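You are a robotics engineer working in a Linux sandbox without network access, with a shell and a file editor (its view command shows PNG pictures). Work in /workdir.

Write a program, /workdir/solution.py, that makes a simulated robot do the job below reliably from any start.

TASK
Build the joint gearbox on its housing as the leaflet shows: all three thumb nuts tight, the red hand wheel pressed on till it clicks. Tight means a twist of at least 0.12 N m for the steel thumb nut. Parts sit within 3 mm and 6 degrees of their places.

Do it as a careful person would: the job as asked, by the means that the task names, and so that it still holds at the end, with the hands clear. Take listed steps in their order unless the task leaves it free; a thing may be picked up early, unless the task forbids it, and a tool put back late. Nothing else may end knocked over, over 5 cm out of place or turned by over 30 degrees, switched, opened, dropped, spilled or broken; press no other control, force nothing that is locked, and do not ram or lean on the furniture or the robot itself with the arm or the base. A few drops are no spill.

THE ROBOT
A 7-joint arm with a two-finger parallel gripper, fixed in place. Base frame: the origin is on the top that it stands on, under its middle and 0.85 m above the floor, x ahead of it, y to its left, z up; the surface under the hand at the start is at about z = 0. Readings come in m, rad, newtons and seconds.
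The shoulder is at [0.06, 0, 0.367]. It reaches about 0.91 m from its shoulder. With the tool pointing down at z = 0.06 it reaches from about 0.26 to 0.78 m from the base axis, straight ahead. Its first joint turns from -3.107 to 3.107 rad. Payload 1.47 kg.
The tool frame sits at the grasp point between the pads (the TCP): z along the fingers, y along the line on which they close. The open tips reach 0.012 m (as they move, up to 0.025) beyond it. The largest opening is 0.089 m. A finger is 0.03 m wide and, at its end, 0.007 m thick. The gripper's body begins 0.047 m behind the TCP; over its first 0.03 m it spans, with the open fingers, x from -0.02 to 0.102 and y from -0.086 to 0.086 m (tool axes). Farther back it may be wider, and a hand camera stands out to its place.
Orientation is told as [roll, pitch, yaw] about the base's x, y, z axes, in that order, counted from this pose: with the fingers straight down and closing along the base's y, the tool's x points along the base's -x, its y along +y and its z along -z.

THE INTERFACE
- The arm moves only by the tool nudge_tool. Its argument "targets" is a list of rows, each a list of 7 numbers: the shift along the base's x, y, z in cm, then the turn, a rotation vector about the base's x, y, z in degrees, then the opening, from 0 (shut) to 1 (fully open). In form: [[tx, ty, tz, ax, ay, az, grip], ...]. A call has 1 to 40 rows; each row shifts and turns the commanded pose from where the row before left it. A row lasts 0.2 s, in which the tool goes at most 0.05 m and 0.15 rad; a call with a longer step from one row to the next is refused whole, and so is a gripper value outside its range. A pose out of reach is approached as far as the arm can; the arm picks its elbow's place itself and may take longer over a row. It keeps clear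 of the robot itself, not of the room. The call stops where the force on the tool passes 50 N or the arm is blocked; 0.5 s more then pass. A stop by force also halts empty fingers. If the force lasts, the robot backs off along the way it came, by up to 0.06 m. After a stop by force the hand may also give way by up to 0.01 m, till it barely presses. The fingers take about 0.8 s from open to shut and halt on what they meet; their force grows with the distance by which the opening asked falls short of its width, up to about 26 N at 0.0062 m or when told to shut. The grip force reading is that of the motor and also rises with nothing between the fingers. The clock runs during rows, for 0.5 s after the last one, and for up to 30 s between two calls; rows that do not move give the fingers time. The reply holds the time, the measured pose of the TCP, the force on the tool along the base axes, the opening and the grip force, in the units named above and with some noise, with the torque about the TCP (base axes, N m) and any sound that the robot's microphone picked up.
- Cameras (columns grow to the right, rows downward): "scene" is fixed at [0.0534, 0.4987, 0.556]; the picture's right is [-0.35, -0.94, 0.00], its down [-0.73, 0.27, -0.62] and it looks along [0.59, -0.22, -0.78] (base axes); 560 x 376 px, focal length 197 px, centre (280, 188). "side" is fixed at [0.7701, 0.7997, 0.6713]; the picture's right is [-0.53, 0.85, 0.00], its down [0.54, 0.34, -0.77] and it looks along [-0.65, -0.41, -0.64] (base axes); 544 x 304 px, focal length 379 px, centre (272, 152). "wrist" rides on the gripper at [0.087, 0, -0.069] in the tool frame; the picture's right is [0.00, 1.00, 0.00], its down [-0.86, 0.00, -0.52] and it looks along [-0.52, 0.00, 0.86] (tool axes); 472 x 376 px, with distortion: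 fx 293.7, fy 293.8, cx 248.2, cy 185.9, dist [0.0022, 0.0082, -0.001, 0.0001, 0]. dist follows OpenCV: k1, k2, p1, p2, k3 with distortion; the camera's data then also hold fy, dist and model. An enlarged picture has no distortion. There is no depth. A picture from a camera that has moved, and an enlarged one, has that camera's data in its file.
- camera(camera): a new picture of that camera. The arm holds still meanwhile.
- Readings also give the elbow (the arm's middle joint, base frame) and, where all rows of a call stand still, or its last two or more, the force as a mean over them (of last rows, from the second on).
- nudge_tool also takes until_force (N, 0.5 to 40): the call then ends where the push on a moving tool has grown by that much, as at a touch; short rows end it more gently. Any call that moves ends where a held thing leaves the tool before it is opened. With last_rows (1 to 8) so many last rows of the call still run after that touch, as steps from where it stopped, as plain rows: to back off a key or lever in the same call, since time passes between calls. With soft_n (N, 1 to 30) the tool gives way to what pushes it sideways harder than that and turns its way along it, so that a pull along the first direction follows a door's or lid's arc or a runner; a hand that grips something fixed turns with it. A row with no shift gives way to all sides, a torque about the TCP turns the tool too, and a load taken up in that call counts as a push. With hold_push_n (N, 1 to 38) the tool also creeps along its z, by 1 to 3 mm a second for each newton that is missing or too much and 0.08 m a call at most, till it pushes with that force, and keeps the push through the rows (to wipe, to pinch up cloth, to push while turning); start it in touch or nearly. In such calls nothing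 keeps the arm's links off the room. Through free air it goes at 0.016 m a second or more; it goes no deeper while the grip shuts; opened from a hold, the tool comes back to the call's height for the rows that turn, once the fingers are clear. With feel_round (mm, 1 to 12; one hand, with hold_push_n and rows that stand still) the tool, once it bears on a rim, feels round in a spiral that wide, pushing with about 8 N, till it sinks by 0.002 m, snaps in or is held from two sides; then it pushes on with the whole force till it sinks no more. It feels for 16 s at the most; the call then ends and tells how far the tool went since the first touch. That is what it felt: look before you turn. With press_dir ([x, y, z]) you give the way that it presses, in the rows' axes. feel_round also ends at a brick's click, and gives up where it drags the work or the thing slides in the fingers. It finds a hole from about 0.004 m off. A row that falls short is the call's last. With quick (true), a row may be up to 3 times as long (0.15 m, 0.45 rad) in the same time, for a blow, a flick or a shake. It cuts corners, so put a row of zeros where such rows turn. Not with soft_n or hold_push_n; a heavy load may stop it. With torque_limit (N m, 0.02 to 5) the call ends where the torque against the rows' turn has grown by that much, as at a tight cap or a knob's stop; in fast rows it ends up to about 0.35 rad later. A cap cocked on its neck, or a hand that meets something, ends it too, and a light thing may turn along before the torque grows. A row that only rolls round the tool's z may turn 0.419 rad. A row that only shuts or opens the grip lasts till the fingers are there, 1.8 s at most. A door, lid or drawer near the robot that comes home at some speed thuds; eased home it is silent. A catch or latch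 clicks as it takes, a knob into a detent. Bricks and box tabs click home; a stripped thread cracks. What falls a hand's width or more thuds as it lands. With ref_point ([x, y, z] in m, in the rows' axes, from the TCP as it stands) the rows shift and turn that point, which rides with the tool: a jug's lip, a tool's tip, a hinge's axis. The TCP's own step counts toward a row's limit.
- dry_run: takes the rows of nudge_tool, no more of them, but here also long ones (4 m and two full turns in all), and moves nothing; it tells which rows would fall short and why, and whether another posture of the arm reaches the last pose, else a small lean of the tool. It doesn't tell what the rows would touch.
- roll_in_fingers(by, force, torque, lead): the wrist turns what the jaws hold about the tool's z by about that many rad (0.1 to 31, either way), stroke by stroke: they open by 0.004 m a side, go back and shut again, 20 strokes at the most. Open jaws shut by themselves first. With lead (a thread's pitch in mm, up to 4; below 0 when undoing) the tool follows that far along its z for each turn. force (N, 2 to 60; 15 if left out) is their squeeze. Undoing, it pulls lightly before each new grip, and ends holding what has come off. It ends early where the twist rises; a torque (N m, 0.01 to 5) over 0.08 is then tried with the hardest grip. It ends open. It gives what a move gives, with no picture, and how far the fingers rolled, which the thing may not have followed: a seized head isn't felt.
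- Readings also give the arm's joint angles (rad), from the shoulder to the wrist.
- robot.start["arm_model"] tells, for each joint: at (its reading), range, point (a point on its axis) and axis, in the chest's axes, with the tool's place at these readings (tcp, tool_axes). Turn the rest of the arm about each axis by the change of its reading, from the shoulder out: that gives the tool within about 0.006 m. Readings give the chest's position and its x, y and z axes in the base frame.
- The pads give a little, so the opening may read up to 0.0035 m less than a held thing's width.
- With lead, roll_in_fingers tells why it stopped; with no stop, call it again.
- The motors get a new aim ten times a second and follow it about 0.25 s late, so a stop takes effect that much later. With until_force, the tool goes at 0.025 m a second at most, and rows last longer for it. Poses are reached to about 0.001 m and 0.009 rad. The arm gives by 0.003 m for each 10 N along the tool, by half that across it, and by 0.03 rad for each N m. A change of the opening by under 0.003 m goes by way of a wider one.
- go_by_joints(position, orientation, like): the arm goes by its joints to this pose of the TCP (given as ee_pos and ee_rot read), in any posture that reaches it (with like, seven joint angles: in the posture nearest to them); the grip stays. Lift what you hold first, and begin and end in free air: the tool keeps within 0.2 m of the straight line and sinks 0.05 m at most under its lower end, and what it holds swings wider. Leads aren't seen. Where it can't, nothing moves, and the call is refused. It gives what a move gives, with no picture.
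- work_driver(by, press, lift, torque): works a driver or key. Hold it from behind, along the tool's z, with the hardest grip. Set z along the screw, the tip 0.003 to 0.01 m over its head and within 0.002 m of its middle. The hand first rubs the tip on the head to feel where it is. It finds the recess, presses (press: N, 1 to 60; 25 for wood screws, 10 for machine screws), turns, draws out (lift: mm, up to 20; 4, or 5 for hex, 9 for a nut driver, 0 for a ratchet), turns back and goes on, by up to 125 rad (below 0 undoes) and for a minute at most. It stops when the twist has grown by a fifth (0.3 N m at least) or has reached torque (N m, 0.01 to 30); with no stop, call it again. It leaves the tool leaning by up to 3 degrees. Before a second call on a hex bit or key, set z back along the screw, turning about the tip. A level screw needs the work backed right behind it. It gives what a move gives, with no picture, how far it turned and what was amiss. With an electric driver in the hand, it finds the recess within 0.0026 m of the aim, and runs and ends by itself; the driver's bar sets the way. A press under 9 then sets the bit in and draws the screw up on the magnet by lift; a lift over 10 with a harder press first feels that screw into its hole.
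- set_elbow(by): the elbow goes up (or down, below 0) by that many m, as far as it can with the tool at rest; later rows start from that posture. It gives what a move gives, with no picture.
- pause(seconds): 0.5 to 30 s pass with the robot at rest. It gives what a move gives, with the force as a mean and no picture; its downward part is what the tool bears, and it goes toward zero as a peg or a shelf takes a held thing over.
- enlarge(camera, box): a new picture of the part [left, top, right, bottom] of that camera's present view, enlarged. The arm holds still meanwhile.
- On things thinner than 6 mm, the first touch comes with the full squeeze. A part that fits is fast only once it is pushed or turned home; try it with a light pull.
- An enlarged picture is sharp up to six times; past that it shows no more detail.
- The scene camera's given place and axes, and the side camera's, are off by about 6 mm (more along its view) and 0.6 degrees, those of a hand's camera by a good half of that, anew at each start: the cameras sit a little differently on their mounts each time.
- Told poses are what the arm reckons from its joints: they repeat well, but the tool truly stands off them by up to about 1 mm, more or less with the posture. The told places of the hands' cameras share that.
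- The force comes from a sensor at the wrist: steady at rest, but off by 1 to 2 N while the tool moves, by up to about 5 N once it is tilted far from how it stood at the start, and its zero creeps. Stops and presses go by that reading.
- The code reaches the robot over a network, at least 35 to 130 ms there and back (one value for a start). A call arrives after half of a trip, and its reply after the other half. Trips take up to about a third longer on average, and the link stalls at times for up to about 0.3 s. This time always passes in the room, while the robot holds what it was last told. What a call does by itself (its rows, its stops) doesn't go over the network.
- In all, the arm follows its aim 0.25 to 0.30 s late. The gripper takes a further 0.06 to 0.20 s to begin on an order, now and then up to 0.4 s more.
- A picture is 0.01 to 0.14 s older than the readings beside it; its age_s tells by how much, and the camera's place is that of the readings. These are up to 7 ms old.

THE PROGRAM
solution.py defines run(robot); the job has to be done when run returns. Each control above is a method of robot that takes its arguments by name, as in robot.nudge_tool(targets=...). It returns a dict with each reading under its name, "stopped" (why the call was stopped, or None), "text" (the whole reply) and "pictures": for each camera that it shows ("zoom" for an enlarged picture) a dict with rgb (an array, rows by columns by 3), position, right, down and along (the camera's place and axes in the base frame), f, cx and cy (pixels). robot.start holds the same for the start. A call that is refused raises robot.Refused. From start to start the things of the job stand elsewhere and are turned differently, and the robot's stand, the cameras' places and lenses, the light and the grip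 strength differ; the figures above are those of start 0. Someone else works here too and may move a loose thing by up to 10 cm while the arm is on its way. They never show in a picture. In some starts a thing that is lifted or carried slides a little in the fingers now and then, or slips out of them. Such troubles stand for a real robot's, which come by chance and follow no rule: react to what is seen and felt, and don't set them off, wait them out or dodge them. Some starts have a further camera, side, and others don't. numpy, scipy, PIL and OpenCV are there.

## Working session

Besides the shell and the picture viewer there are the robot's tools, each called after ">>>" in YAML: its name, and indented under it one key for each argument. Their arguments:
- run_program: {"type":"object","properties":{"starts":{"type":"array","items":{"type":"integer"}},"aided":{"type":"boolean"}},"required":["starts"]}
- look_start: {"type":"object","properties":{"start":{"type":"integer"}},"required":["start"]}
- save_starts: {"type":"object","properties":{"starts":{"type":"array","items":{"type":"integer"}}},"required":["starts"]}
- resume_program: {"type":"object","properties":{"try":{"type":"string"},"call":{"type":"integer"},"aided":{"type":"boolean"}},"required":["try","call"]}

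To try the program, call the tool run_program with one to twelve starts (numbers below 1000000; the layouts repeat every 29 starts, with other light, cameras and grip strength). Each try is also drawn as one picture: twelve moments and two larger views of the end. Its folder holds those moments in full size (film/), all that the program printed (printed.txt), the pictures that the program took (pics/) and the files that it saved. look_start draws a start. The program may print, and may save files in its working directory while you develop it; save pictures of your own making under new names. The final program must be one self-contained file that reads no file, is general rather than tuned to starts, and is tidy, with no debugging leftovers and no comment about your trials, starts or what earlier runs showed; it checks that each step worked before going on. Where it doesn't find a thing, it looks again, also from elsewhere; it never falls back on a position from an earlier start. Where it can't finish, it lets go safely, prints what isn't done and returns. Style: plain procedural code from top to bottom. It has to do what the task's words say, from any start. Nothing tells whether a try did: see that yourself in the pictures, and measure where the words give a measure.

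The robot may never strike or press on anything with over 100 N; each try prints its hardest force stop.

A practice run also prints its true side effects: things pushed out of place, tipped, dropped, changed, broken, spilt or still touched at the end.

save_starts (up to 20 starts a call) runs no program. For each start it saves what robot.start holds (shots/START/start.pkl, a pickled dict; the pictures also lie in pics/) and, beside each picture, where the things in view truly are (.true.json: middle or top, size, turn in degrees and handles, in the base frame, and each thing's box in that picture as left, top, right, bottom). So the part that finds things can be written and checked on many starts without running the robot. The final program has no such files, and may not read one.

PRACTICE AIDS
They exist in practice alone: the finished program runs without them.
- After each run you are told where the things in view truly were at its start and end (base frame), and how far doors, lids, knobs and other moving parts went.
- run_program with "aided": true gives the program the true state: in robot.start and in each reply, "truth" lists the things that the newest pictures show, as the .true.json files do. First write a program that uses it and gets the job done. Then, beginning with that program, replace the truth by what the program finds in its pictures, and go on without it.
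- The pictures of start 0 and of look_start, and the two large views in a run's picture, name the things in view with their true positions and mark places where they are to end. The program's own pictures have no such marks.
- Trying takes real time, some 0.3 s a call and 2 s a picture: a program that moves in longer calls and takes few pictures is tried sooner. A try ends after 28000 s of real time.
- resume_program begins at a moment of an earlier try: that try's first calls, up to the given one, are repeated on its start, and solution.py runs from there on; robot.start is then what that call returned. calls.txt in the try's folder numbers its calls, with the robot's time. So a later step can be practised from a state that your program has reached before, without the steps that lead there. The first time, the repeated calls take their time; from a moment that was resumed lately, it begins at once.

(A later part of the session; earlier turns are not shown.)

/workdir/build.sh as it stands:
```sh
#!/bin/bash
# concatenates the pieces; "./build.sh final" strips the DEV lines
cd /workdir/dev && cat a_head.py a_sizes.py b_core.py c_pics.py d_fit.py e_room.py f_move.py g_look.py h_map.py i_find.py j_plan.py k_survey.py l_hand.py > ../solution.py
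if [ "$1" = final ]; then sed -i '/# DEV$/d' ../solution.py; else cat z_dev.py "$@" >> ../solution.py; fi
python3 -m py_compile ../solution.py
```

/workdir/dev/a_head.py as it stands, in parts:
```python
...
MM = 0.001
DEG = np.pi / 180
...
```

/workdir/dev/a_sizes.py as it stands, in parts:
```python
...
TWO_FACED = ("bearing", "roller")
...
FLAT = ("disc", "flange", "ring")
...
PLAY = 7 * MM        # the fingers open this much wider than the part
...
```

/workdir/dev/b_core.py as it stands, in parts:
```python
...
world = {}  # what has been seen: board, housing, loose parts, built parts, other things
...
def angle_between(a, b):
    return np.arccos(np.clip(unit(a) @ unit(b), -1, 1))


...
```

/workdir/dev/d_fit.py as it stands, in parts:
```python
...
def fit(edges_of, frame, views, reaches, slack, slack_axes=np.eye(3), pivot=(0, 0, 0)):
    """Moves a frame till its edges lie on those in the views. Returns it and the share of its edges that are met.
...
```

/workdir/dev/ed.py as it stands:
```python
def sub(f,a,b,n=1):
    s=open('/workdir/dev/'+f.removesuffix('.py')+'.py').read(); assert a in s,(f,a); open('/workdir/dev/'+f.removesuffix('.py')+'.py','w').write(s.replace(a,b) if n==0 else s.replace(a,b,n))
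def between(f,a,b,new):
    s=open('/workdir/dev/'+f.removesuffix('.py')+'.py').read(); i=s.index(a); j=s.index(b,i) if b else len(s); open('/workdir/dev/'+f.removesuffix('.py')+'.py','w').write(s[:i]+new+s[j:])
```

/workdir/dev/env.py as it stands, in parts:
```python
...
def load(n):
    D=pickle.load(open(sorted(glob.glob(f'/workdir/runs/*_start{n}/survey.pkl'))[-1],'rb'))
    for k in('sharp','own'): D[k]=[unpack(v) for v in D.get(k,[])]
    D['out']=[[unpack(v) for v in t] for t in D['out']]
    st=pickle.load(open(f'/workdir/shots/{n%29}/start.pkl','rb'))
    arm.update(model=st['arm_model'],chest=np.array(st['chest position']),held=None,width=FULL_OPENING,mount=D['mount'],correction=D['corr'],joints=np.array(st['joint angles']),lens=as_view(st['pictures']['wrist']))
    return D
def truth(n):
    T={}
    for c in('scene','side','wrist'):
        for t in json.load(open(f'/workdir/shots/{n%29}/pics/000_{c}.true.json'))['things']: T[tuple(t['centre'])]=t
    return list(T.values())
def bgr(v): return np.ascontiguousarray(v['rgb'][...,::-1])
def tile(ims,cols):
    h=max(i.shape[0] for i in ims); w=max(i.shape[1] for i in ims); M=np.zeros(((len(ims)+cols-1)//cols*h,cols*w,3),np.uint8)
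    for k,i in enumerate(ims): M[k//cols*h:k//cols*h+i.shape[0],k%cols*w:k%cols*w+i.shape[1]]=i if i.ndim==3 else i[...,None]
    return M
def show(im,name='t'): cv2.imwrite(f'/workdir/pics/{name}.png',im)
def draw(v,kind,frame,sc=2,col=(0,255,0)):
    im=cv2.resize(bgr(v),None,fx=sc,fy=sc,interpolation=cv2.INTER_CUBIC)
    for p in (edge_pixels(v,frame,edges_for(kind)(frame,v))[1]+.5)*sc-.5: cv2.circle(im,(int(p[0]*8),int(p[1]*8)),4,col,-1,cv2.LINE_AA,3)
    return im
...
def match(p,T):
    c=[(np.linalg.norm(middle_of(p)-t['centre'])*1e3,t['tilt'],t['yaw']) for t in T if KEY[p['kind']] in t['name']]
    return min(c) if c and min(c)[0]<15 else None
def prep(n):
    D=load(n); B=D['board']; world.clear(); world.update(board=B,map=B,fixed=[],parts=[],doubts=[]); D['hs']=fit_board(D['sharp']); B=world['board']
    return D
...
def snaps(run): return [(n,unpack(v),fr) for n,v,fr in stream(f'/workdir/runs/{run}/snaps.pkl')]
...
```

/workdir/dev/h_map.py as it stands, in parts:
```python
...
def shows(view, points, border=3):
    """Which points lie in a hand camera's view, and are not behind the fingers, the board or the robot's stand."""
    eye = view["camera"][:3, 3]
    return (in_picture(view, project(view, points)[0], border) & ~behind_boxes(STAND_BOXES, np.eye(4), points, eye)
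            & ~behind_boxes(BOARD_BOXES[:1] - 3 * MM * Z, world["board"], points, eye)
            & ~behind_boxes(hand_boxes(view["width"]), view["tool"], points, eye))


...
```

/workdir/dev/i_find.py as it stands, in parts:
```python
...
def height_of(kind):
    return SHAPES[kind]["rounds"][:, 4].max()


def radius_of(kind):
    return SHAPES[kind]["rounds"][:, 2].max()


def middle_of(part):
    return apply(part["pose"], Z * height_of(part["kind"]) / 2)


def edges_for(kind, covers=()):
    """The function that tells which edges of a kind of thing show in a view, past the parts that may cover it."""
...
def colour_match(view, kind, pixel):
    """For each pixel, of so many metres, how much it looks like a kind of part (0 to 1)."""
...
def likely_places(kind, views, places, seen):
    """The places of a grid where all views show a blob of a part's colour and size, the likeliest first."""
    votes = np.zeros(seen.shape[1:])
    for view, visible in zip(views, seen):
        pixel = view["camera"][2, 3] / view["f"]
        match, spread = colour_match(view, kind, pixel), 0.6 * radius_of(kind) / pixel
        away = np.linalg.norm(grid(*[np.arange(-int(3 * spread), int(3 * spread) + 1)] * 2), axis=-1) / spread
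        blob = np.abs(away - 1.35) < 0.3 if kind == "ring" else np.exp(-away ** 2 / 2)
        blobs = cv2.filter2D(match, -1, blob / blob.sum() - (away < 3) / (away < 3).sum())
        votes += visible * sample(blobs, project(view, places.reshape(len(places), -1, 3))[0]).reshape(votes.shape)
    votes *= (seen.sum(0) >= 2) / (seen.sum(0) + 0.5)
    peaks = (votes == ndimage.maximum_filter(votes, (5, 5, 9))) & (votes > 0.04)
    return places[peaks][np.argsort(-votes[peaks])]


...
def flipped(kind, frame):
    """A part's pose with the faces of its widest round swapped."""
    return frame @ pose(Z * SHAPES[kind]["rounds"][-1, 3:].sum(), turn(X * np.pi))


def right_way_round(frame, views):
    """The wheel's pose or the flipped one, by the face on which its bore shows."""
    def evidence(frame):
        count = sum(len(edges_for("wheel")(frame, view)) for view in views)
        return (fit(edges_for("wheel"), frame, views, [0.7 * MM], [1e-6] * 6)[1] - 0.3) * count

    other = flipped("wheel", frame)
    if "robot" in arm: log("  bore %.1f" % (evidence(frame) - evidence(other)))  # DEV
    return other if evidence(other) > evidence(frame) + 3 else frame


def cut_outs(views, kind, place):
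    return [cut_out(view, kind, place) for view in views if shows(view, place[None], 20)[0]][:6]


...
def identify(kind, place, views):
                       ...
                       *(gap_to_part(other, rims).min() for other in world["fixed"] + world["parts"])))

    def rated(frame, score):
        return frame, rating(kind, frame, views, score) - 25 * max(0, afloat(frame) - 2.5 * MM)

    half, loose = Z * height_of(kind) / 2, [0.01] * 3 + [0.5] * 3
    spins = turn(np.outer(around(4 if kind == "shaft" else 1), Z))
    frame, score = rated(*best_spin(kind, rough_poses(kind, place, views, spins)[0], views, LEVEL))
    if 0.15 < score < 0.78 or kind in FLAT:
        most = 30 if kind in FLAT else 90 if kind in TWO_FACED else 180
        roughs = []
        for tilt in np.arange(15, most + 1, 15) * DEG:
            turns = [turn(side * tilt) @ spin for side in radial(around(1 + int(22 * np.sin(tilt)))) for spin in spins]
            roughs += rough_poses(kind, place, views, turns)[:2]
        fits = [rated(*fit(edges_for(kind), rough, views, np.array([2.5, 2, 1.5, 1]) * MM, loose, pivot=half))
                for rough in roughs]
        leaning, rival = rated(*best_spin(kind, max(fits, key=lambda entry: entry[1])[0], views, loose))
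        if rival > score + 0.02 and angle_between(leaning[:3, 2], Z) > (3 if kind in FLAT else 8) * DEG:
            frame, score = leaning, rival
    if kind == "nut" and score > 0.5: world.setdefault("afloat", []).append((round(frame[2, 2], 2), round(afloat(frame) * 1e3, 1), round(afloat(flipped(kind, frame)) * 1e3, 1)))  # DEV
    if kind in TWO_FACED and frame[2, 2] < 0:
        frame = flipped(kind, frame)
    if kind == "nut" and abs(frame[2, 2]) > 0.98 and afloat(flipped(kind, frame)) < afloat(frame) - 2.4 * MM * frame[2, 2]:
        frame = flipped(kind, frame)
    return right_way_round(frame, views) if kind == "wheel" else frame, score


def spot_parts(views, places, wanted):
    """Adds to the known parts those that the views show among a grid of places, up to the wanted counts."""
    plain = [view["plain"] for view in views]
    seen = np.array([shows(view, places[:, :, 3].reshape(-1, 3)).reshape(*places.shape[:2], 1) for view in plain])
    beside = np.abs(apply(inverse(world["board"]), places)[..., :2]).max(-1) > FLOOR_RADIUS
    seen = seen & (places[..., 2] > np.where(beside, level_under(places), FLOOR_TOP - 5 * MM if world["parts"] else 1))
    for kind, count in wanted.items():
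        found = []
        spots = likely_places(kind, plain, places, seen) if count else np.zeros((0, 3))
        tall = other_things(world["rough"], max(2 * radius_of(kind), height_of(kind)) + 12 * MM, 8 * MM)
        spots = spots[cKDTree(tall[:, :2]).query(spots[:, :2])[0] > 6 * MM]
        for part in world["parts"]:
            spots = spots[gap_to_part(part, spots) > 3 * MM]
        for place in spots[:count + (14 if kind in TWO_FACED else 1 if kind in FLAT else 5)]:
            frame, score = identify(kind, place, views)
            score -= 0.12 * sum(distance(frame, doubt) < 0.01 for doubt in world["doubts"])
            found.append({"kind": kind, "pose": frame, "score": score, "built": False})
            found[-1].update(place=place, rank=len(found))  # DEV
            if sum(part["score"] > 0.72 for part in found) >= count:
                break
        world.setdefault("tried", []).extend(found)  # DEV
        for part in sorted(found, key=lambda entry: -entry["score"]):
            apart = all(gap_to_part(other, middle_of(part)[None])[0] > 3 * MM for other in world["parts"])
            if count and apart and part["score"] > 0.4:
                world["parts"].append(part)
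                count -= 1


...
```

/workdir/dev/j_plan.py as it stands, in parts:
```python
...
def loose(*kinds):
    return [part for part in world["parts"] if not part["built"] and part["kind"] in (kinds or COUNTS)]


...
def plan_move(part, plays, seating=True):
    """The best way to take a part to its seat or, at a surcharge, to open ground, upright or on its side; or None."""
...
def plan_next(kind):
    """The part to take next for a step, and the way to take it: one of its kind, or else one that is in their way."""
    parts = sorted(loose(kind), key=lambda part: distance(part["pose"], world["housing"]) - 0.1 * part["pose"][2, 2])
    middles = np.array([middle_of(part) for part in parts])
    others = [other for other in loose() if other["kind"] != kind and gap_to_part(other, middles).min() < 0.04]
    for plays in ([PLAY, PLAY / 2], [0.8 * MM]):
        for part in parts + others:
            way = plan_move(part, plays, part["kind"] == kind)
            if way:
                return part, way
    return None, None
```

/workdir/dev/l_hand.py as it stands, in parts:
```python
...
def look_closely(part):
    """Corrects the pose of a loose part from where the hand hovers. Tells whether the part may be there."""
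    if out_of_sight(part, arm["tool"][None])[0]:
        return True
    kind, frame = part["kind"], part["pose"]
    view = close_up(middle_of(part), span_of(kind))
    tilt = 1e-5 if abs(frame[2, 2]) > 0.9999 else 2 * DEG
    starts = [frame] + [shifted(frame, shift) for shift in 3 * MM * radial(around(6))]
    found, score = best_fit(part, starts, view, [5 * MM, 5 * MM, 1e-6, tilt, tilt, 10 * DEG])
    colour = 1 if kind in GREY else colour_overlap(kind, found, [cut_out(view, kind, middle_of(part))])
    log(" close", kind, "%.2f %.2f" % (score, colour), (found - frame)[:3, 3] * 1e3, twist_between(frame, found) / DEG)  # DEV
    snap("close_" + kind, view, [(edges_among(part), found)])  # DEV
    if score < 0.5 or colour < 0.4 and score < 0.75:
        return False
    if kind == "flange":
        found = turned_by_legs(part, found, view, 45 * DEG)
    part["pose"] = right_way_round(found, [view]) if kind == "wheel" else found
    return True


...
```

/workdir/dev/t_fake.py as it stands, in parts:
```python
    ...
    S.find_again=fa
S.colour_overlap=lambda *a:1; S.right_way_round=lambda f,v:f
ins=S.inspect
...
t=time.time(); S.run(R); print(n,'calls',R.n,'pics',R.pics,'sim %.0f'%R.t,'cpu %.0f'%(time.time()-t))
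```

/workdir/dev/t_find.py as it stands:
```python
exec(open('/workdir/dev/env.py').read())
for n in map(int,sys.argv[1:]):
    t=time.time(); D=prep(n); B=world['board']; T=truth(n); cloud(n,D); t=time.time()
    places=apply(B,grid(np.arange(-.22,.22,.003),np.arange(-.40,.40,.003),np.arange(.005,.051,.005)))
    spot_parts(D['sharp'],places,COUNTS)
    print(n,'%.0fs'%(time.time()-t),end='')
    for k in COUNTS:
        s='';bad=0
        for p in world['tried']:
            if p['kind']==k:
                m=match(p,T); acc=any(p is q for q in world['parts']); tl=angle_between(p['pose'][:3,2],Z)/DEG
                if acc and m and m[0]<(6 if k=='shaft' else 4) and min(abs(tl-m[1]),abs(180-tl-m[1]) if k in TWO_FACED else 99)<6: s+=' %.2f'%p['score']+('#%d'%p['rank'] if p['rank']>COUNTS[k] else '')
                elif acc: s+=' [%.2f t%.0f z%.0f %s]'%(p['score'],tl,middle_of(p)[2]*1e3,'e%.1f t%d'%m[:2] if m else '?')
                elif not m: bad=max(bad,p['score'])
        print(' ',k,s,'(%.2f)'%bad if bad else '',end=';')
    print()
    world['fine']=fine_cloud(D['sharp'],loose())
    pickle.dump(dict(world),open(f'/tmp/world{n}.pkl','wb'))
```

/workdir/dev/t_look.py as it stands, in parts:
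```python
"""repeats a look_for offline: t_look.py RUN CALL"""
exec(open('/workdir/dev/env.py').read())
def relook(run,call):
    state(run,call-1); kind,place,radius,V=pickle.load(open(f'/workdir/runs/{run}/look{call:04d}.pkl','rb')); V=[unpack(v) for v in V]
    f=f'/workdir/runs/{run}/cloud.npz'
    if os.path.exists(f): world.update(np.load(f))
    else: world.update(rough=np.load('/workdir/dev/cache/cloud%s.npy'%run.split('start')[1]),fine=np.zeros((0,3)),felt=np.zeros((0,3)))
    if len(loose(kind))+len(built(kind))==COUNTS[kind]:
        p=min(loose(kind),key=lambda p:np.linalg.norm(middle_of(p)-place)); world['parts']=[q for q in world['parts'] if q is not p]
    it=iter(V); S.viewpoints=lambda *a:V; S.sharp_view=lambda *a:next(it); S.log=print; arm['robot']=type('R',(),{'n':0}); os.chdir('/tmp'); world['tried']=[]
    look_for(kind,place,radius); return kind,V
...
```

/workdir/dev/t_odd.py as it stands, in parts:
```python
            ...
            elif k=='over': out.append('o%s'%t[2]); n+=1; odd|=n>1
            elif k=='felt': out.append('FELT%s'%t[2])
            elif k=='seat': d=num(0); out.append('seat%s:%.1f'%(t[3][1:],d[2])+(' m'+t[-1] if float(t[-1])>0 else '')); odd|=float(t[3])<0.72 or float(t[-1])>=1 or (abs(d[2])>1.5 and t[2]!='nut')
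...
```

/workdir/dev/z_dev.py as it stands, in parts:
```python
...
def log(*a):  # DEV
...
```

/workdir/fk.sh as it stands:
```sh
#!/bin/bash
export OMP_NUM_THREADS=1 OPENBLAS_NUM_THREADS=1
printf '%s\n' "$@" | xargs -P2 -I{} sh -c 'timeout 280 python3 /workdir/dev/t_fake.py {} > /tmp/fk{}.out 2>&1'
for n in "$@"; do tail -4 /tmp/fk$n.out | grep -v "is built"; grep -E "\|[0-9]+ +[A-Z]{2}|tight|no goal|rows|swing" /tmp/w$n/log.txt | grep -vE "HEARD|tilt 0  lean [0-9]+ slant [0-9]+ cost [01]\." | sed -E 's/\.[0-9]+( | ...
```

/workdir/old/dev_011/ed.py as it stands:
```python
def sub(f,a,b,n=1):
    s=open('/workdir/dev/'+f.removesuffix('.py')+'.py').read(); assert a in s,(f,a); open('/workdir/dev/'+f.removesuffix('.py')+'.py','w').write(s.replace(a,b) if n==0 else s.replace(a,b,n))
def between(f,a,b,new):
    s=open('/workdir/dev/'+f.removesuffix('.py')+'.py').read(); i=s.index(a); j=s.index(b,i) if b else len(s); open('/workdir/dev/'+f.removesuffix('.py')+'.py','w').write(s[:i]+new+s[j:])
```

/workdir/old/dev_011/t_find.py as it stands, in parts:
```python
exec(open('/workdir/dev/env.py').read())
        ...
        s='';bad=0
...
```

View /workdir/pics/t.png

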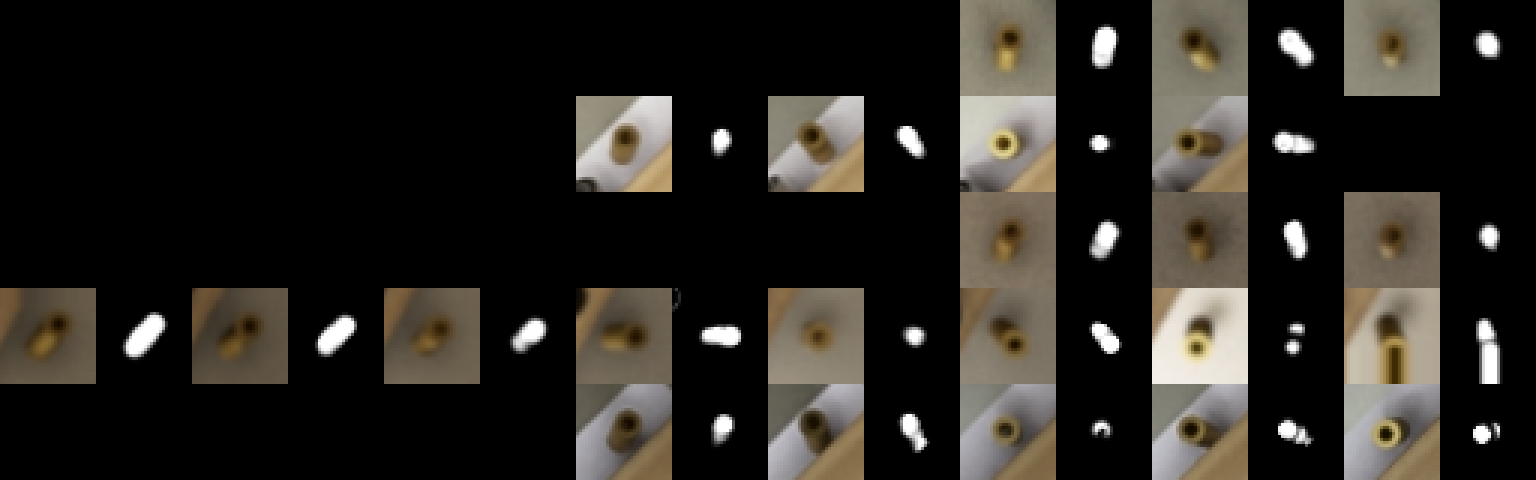

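```bash
cd /workdir && sed -i 's/    it=iter(V); S.view/    build_map(); it=iter(V); S.view/' dev/t_look.py; python3 dev/t_look.py 011_start54 188 2>&1 | tail -8
```

```text
           ~~~~~~^^^^^^^^^^^^^^^^^^^^^^^^^^^^^^
  File "/workdir/dev/t_look.py", line 10, in relook
    build_map(); it=iter(V); S.viewpoints=lambda *a:V; S.sharp_view=lambda *a:next(it); S.log=print; arm['robot']=type('R',(),{'n':0}); os.chdir('/tmp'); world['tried']=[]
    ~~~~~~~~~^^
  File "/workdir/solution.py", line 874, in build_map
    points = np.vstack([points, world["fine"], world["felt"]])
                                               ~~~~~^^^^^^^^
KeyError: 'felt'
```

```bash
cd /workdir && sed -i "s/    build_map(); it=iter/    world.setdefault('felt',np.zeros((0,3))); build_map(); it=iter/" dev/t_look.py; python3 dev/t_look.py 011_start54 188 2>&1 | tail -8
```

```text
  still [] [('roller', 0.86)]
LOOKED for shaft [0.246 0.44  0.   ] 0.07 4 [('s', 0.46, array([259., 443.,  31.]), 88)]
5 [0.272 0.451 0.08 ] 0.4630264515602248 [0.259 0.443 0.031]
4 [0.242 0.454 0.085] 0.4577104290288343 [0.248 0.445 0.035]
```

View /workdir/pics/t.png

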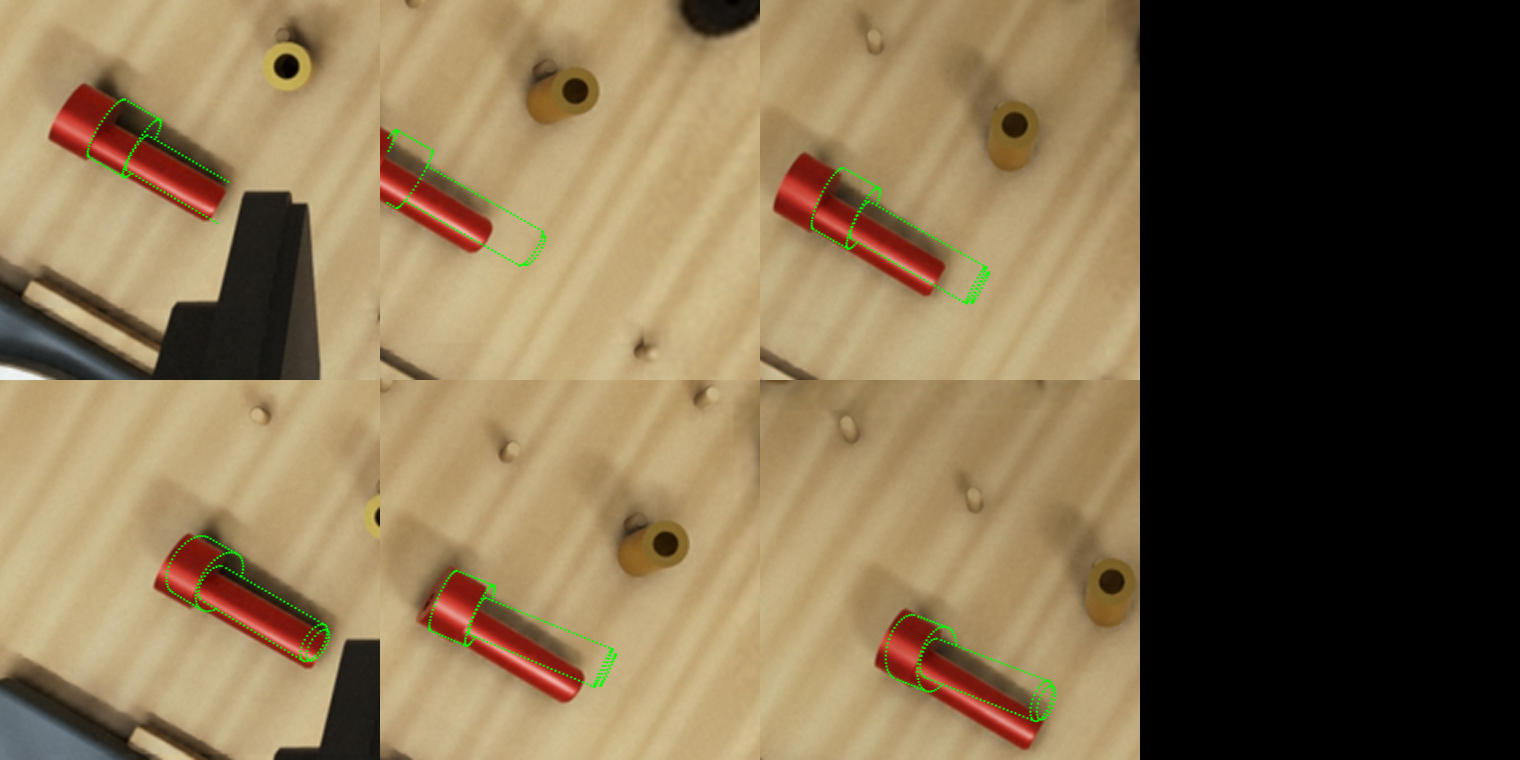

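```bash
cd /workdir && cat > /tmp/e.py <<'EOF'
exec(open('/workdir/dev/ed.py').read())
sub('i_find','''        match, spread = colour_match(view, kind, pixel), 0.6 * radius_of(kind) / pixel
''','''        match, spread = colour_match(view, kind, pixel), max(0.6 * radius_of(kind), 0.21 * height_of(kind)) / pixel
''')
sub('i_find','''    if 0.15 < score < 0.78 or kind in FLAT:''','''    if score < 0.78 and (score > 0.15 or kind == "shaft") or kind in FLAT:''')
EOF
python3 /tmp/e.py; ./build.sh; export OMP_NUM_THREADS=1; (python3 dev/t_look.py 011_start54 188;python3 dev/t_look.py 011_start54 301; python3 dev/t_find.py 33 54 ) > /tmp/o1 2>&1 & (python3 dev/t_look.py 011_start49 484;  python3 dev/t_find.py 49 7 23 )> /tmp/o2 2>&1; wait; cat /tmp/o1 /tmp/o2 | sed -E 's/0\././g; s/ +/ /g'
```

```text
 still [] [('roller', .86)]
LOOKED for shaft [.246 .44 . ] .07 4 [('s', .76, array([246., 441., 26.]), 94)]
1 [.233 .442 .025] .7632796863090298 [.246 .441 .026]
 still [] [('disc', .85), ('flange', .91), ('ring', .93), ('roller', .91)]
LOOKED for bearing [.288 .175 . ] .13 4 [('b', .94, array([344., 181., 24.]), 0)]
1 [.347 .18 .02 ] .9436765626441038 [.344 .181 .024]
33 63s disc .75 ; flange .90 ; ring .78 ; wheel [.86 t0 z27 ?] ; shaft .82 ; roller .85 .84 .81 .82 .82 .81 .76 .77 .81 ; nut .80 .78 [.78 t0 z26 ?] ; bearing .91#6 (.37);
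54 74s disc .80 ; flange .84 ; ring .90 ; wheel [.91 t0 z9 ?] ; shaft .81 ; roller .80 .80 .70 .86 .80 .83 .83 .79 .84#17 (.39); nut .76 [.76 t0 z25 ?] .75 ; bearing .94#8 (.34);
 GONE ['wheel'] [('wheel', .11), ('roller', .78), ('roller', .65)]
 bore 28.7
LOOKED for roller [.077 .678 . ] .13 4 [('r', .76, array([ 73., 686., 1.]), 0), ('w', .87, array([ 97., 698., 9.]), 0)]
1 [.073 .686 .015] .7645284933101575 [.073 .686 .01 ]
49 108s disc .78 ; flange .89 ; ring .85#2 (.10); wheel [.87 t37 z16 ?] ; shaft .81#2 (.54); roller .77 .78 [.71 t83 z5 e2.0 t90] .79 .79 .72 [.75 t82 z2 e4.6 t90] .74 .78#16 (.46); nut [.75 t0 z5 ?] .77 .75 ; bearing .85#6 (.33);
7 66s disc .82 ; flange .90 ; ring .94 ; wheel [.93 t0 z7 ?] ; shaft .88 ; roller .85 .83 .80 .87 .89 .86 .87 .74 .85#10 (.06); nut .81 [.84 t0 z23 ?] .87 ; bearing .46#4 (.24);
23 71s disc .73 ; flange .91 ; ring .89 ; wheel [.86 t0 z26 ?] ; shaft .80 ; roller .72 .72 .73 .76 .78 .83 .75 .77 .76 (.41); nut .75 [.77 t0 z24 ?] .81 ; bearing .91#9 (.14);
```

```bash
cd /workdir; ./fk.sh 51 57; python3 - <<'EOF'
exec(open('/workdir/dev/env.py').read())
D=prep(7); w=pickle.load(open('/tmp/world7.pkl','rb')); world.update(w); p=loose('bearing')[0]; print(match(p,truth(7)),p['pose'][2])
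show(tile([draw(v,'bearing',p['pose'],1) for v in cut_outs(D['sharp'],'bearing',middle_of(p))]+[bgr(v) for v in cut_outs(D['sharp'],'bearing',middle_of(p))],5))
EOF
```

```text
51 calls 427 pics 99 sim 592 cpu 28
22|2 BEARING [-134 63 16] tilt 52 lean 0 slant 52 cost 1.4
212|19 NUT [126 333 7. ] tilt 0 STAGE 22 lean 15 slant 15 cost 8.5
226|24 NO PLAN roller [array([0.36, 0.69, 0])]
226|24 FIND AGAIN
57 calls 466 pics 105 sim 650 cpu 36
22|6 BEARING [142 117 15] tilt 90 STAGE 90 lean 90 slant 0 cost 4.9
37|6 FIND AGAIN
37|11 BEARING [-190. 120. 15] tilt 90 lean 60 slant 30 cost 7.7
170|18 ROLLER [133 260 10. ] tilt 0 lean 30 slant 30 cost 3.3
189|21 ROLLER [ 53 318 10. ] tilt 0 lean 23 slant 22 cost 3.5
207|27 ROLLER [ -5 325 10. ] tilt 0 lean 52 slant 52 cost 6.0
225|30 ROLLER [-135 211 2] tilt 89 STAGE 90 lean 89 slant 0 cost 9.4
240|30 FIND AGAIN
240|32 ROLLER [-190. 140. 6] tilt 90 lean 30 slant 60 cost 3.9
(np.float64(1.7376031947934665), 0, -31.0) [-0.  0.  1.  0.]
```

View /workdir/pics/t.png

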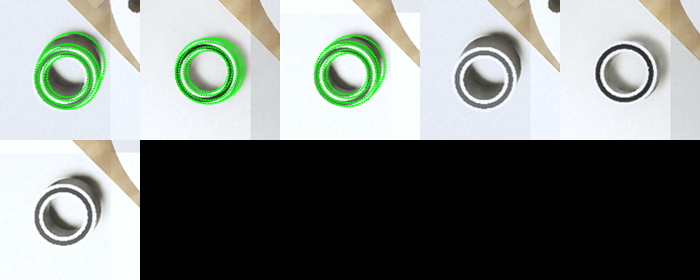

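```bash
cd /workdir && python3 dev/t_odd.py 011_start51 | cut -c1-250; cat dev/t_plot.py
```

```text
== 011_start51 845|2637 27 moves
  177 BEARING(-134,63,16) t52 l0 s52 c1.4 close.97 g32.0 h.95 o11.5 h.99(0,0,0|-0,7,0) o0.8 seat.95:0.4
  269 ROLLER(147,7,10) t0 l0 s0 c0.8 close.88 g20.8(0,1,6) LOOKED for roller [0.41 0.37 0 ] 0.13 4 [0.73 [413 367 10] 0]
  362 ROLLER(-17,299,28) t0 l0 s0 c0.8 close.97 g13.5 <oints allow a turn about the tool's z of: [3.84, -3.665] / stoppe>  SLIPPED [316.57 359.41 118.6 ] LOOKED for roller [0.32 0.36 0 ] 0.13 4 [0.89 [325 468 28] 0]
  456 NUT(126,333,7) t0 STAGE 22 l15 s15 c9.9 close.86 g24.8(1,1,10) LOOKED for nut [0.39 0.69 0 ] 0.13 4 [0.82 [392 693 7] 0]
  492 NUT(125,334,7) t0 STAGE 22 l22 s22 c8.6 close.70 g24.8(0,-0,7) LOOKED for nut [0.39 0.69 0 ] 0.13 4 [0.8 [393 693 7] 0]
  546 ROLLER(95,331,6) t89 STAGE 90 l75 s15 c14.9 close.84 g27.1(1,-0,10) LOOKED for roller [0.36 0.69 0 ] 0.13 4 [0.88 [361 691 8] 86]
  582 ROLLER(94,332,7) t87 STAGE 90 l101 s15 c13.7 close.83 g13.9  tight way -3.4 1 LOOKED for roller [0.17 0.49 0 ] 0.07 4 [0.82 [166 488 25] 89]
def plot(P,ax,rng,col,im=None,r=1,s=5):
    if im is None:
        im=np.full(((rng[3]-rng[2])*s,(rng[1]-rng[0])*s,3),255,np.uint8)
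        for a in range(rng[0],rng[1],10): cv2.line(im,((a-rng[0])*s,0),((a-rng[0])*s,2000),(225,)*3); cv2.putText(im,str(a),((a-rng[0])*s,12),0,.4,(0,0,0))
        for a in range(rng[2],rng[3],10): cv2.line(im,(0,(rng[3]-a)*s),(2000,(rng[3]-a)*s),(225,)*3); cv2.putText(im,str(a),(0,(rng[3]-a)*s),0,.4,(0,0,0))
    for p in P: cv2.circle(im,(int((p[ax[0]]-rng[0])*s),int((rng[3]-p[ax[1]])*s)),r,col,-1)
    return im
```

```bash
cd /workdir && cat > /tmp/e.py <<'EOF'
exec(open('/workdir/dev/ed.py').read())
sub('j_plan','''    for plays in ([PLAY, PLAY / 2], [0.8 * MM]):
        for part in parts + others:
            way = plan_move(part, plays, part["kind"] == kind)
            if way:
                return part, way
''','''    for plays, shrinkage in (([PLAY, PLAY / 2], 0), ([PLAY / 2], 1.5 * MM), ([PLAY / 2, 0.8 * MM], 3.5 * MM)):
        for part in parts + others:
            world["free"] += shrinkage  # the map errs on the safe side, and the hand stops at a touch
            way = plan_move(part, plays, part["kind"] == kind)
            world["free"] -= shrinkage
            if way:
                return part, way
''')
EOF
python3 /tmp/e.py; ./build.sh; ./fk.sh 51 40
```

```text
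51 calls 447 pics 104 sim 615 cpu 33
22|2 BEARING [-134 63 16] tilt 52 lean 0 slant 52 cost 1.4
212|23 NUT [126 333 7. ] tilt 0 STAGE 22 lean 23 slant 22 cost 7.9
226|28 ROLLER [ 98 331 7. ] tilt 90 lean 45 slant 45 cost 6.1
40 calls 443 pics 104 sim 616 cpu 47
39|2 DISC [-140 -31 23 ] tilt 18 lean 0 slant 18 cost 1.5
190|30 ROLLER [ 0 324 7] tilt 87 STAGE 90 lean 90 slant 3 cost 8.7
204|30 FIND AGAIN
204|32 ROLLER [ 80. 190. 24] tilt 90 lean 68 slant 22 cost 4.2
222|43 ROLLER [ 67 330 10. ] tilt 0 lean 0 slant 0 cost 4.5
```

```bash
cd /workdir && cat > /tmp/a.py <<'EOF'
exec(open('/workdir/dev/env.py').read())
def ev(frame,views):
    count=sum(len(edges_for('nut')(frame,v)) for v in views)
    return (fit(edges_for('nut'),frame,views,[0.7*MM],[1e-6]*6)[1]-0.5)*count
for n in (29,33,37,40,43,46,48,49,51,54,57,7,23):
    D=prep(n); world.update(pickle.load(open(f'/tmp/world{n}.pkl','rb'))); o=[]
    for p in loose('nut'):
        V=cut_outs(D['sharp'],'nut',middle_of(p)); o.append('%.0f/%d(t%.0f)'%(ev(p['pose'],V)-ev(flipped('nut',p['pose']),V),len(V),angle_between(p['pose'][:3,2],Z)/DEG))
    if n>28:
        o.append('close')
        for name,v,fr in snaps('011_start%d'%n):
            if name.endswith('close_nut'): o.append('%.0f'%(ev(fr[0],[v])-ev(flipped('nut',fr[0]),[v])))
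    print(n,*o)
EOF
python3 /tmp/a.py; python3 - <<'EOF'
exec(open('/workdir/dev/env.py').read())
print({n:[t['tilt'] for t in truth(n) if 'nut' in t['name']] for n in range(29) if any(t['tilt']>5 for t in truth(n) if 'nut' in t['name'])})
EOF
```

```text
29 104/4(t90) 94/5(t0) 90/4(t0) close 25 7 0 29 6 32 8
33 126/4(t0) 162/5(t0) 217/6(t0) close 37 17 27
37 171/5(t0) 204/6(t0) 106/3(t90) close 39 20 29 48
40 135/4(t0) 211/6(t0) 107/3(t0) close
43 96/3(t0) 175/5(t0) 114/3(t0) close 43 43 42
46 113/3(t0) 152/4(t0) 220/6(t0) close 44 43 43 42 54 18 42 41
48 115/5(t0) 128/5(t0) 161/6(t0) close 30 27 10
49 123/5(t0) 146/6(t0) 97/5(t0) close
51 146/4(t0) 183/5(t0) 189/6(t0) close 34 22 36 33 32 26
54 146/5(t0) 134/5(t0) 147/5(t0) close 34 21 12
57 174/6(t0) 158/6(t0) 175/6(t0) close
7 116/4(t58) 130/4(t0) 143/5(t0)
23 118/5(t90) 141/5(t0) 180/6(t0)
{0: [90, 0], 1: [90, 0], 7: [0, 57], 18: [52, 0], 23: [0, 90]}
```

```bash
cd /workdir && cat > /tmp/e.py <<'EOF'
exec(open('/workdir/dev/ed.py').read())
between('i_find','def right_way_round','def cut_outs','''def right_way_round(kind, frame, views):
    """A pose or the flipped one, by the face on which the wheel's bore or a nut's collar shows."""
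    def evidence(frame):
        count = sum(len(edges_for(kind)(frame, view)) for view in views)
        return (fit(edges_for(kind), frame, views, [0.7 * MM], [1e-6] * 6)[1] - 0.4) * count

    other = flipped(kind, frame)
    if "robot" in arm and evidence(other) > evidence(frame) - 5: log("  BORE", kind, "%.1f" % (evidence(frame) - evidence(other)))  # DEV
    return other if evidence(other) > evidence(frame) + 3 else frame


''')
between('i_find','''    if kind == "nut" and score > 0.5: world.setdefault''','def spot_parts','''    if kind in TWO_FACED and frame[2, 2] < 0:
        frame = flipped(kind, frame)
    return right_way_round(kind, frame, views) if kind in ("wheel", "nut") and score > 0.4 else frame, score


''')
sub('l_hand','right_way_round(found, [view])','right_way_round(kind, found, [view])')
sub('t_fake','S.right_way_round=lambda f,v:f','S.right_way_round=lambda k,f,v:f')
sub('t_odd',"""            elif k=='felt':""","""            elif k=='legs': out.append('legs%s:%s'%(t[2],t[3])); odd|=float(t[2])<3
            elif k=='felt':""")
EOF
python3 /tmp/e.py; ./build.sh; export OMP_NUM_THREADS=1; python3 dev/t_find.py 29 & (mkdir -p /tmp/ff; timeout 500 python3 dev/t_fake.py 37 full 2>&1 | tail -5); wait
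```

```text
29 27s  disc  0.78 ;  flange  0.90 ;  ring  0.84 ;  wheel  [0.88 t39 z18 ?] ;  shaft  0.83 ;  roller  0.82 0.81 0.82 0.83 0.76 0.81 0.83 0.82 0.82 ;  nut  0.84 0.83 [0.83 t0 z25 ?] ;  bearing  0.92#6 (0.30);
Not done: bearing, disc, roller, roller, roller, roller, roller, roller, roller, roller, roller, ring, nut, nut, nut, flange, wheel
37 calls 2496 pics 1814 sim 824 cpu 210
```

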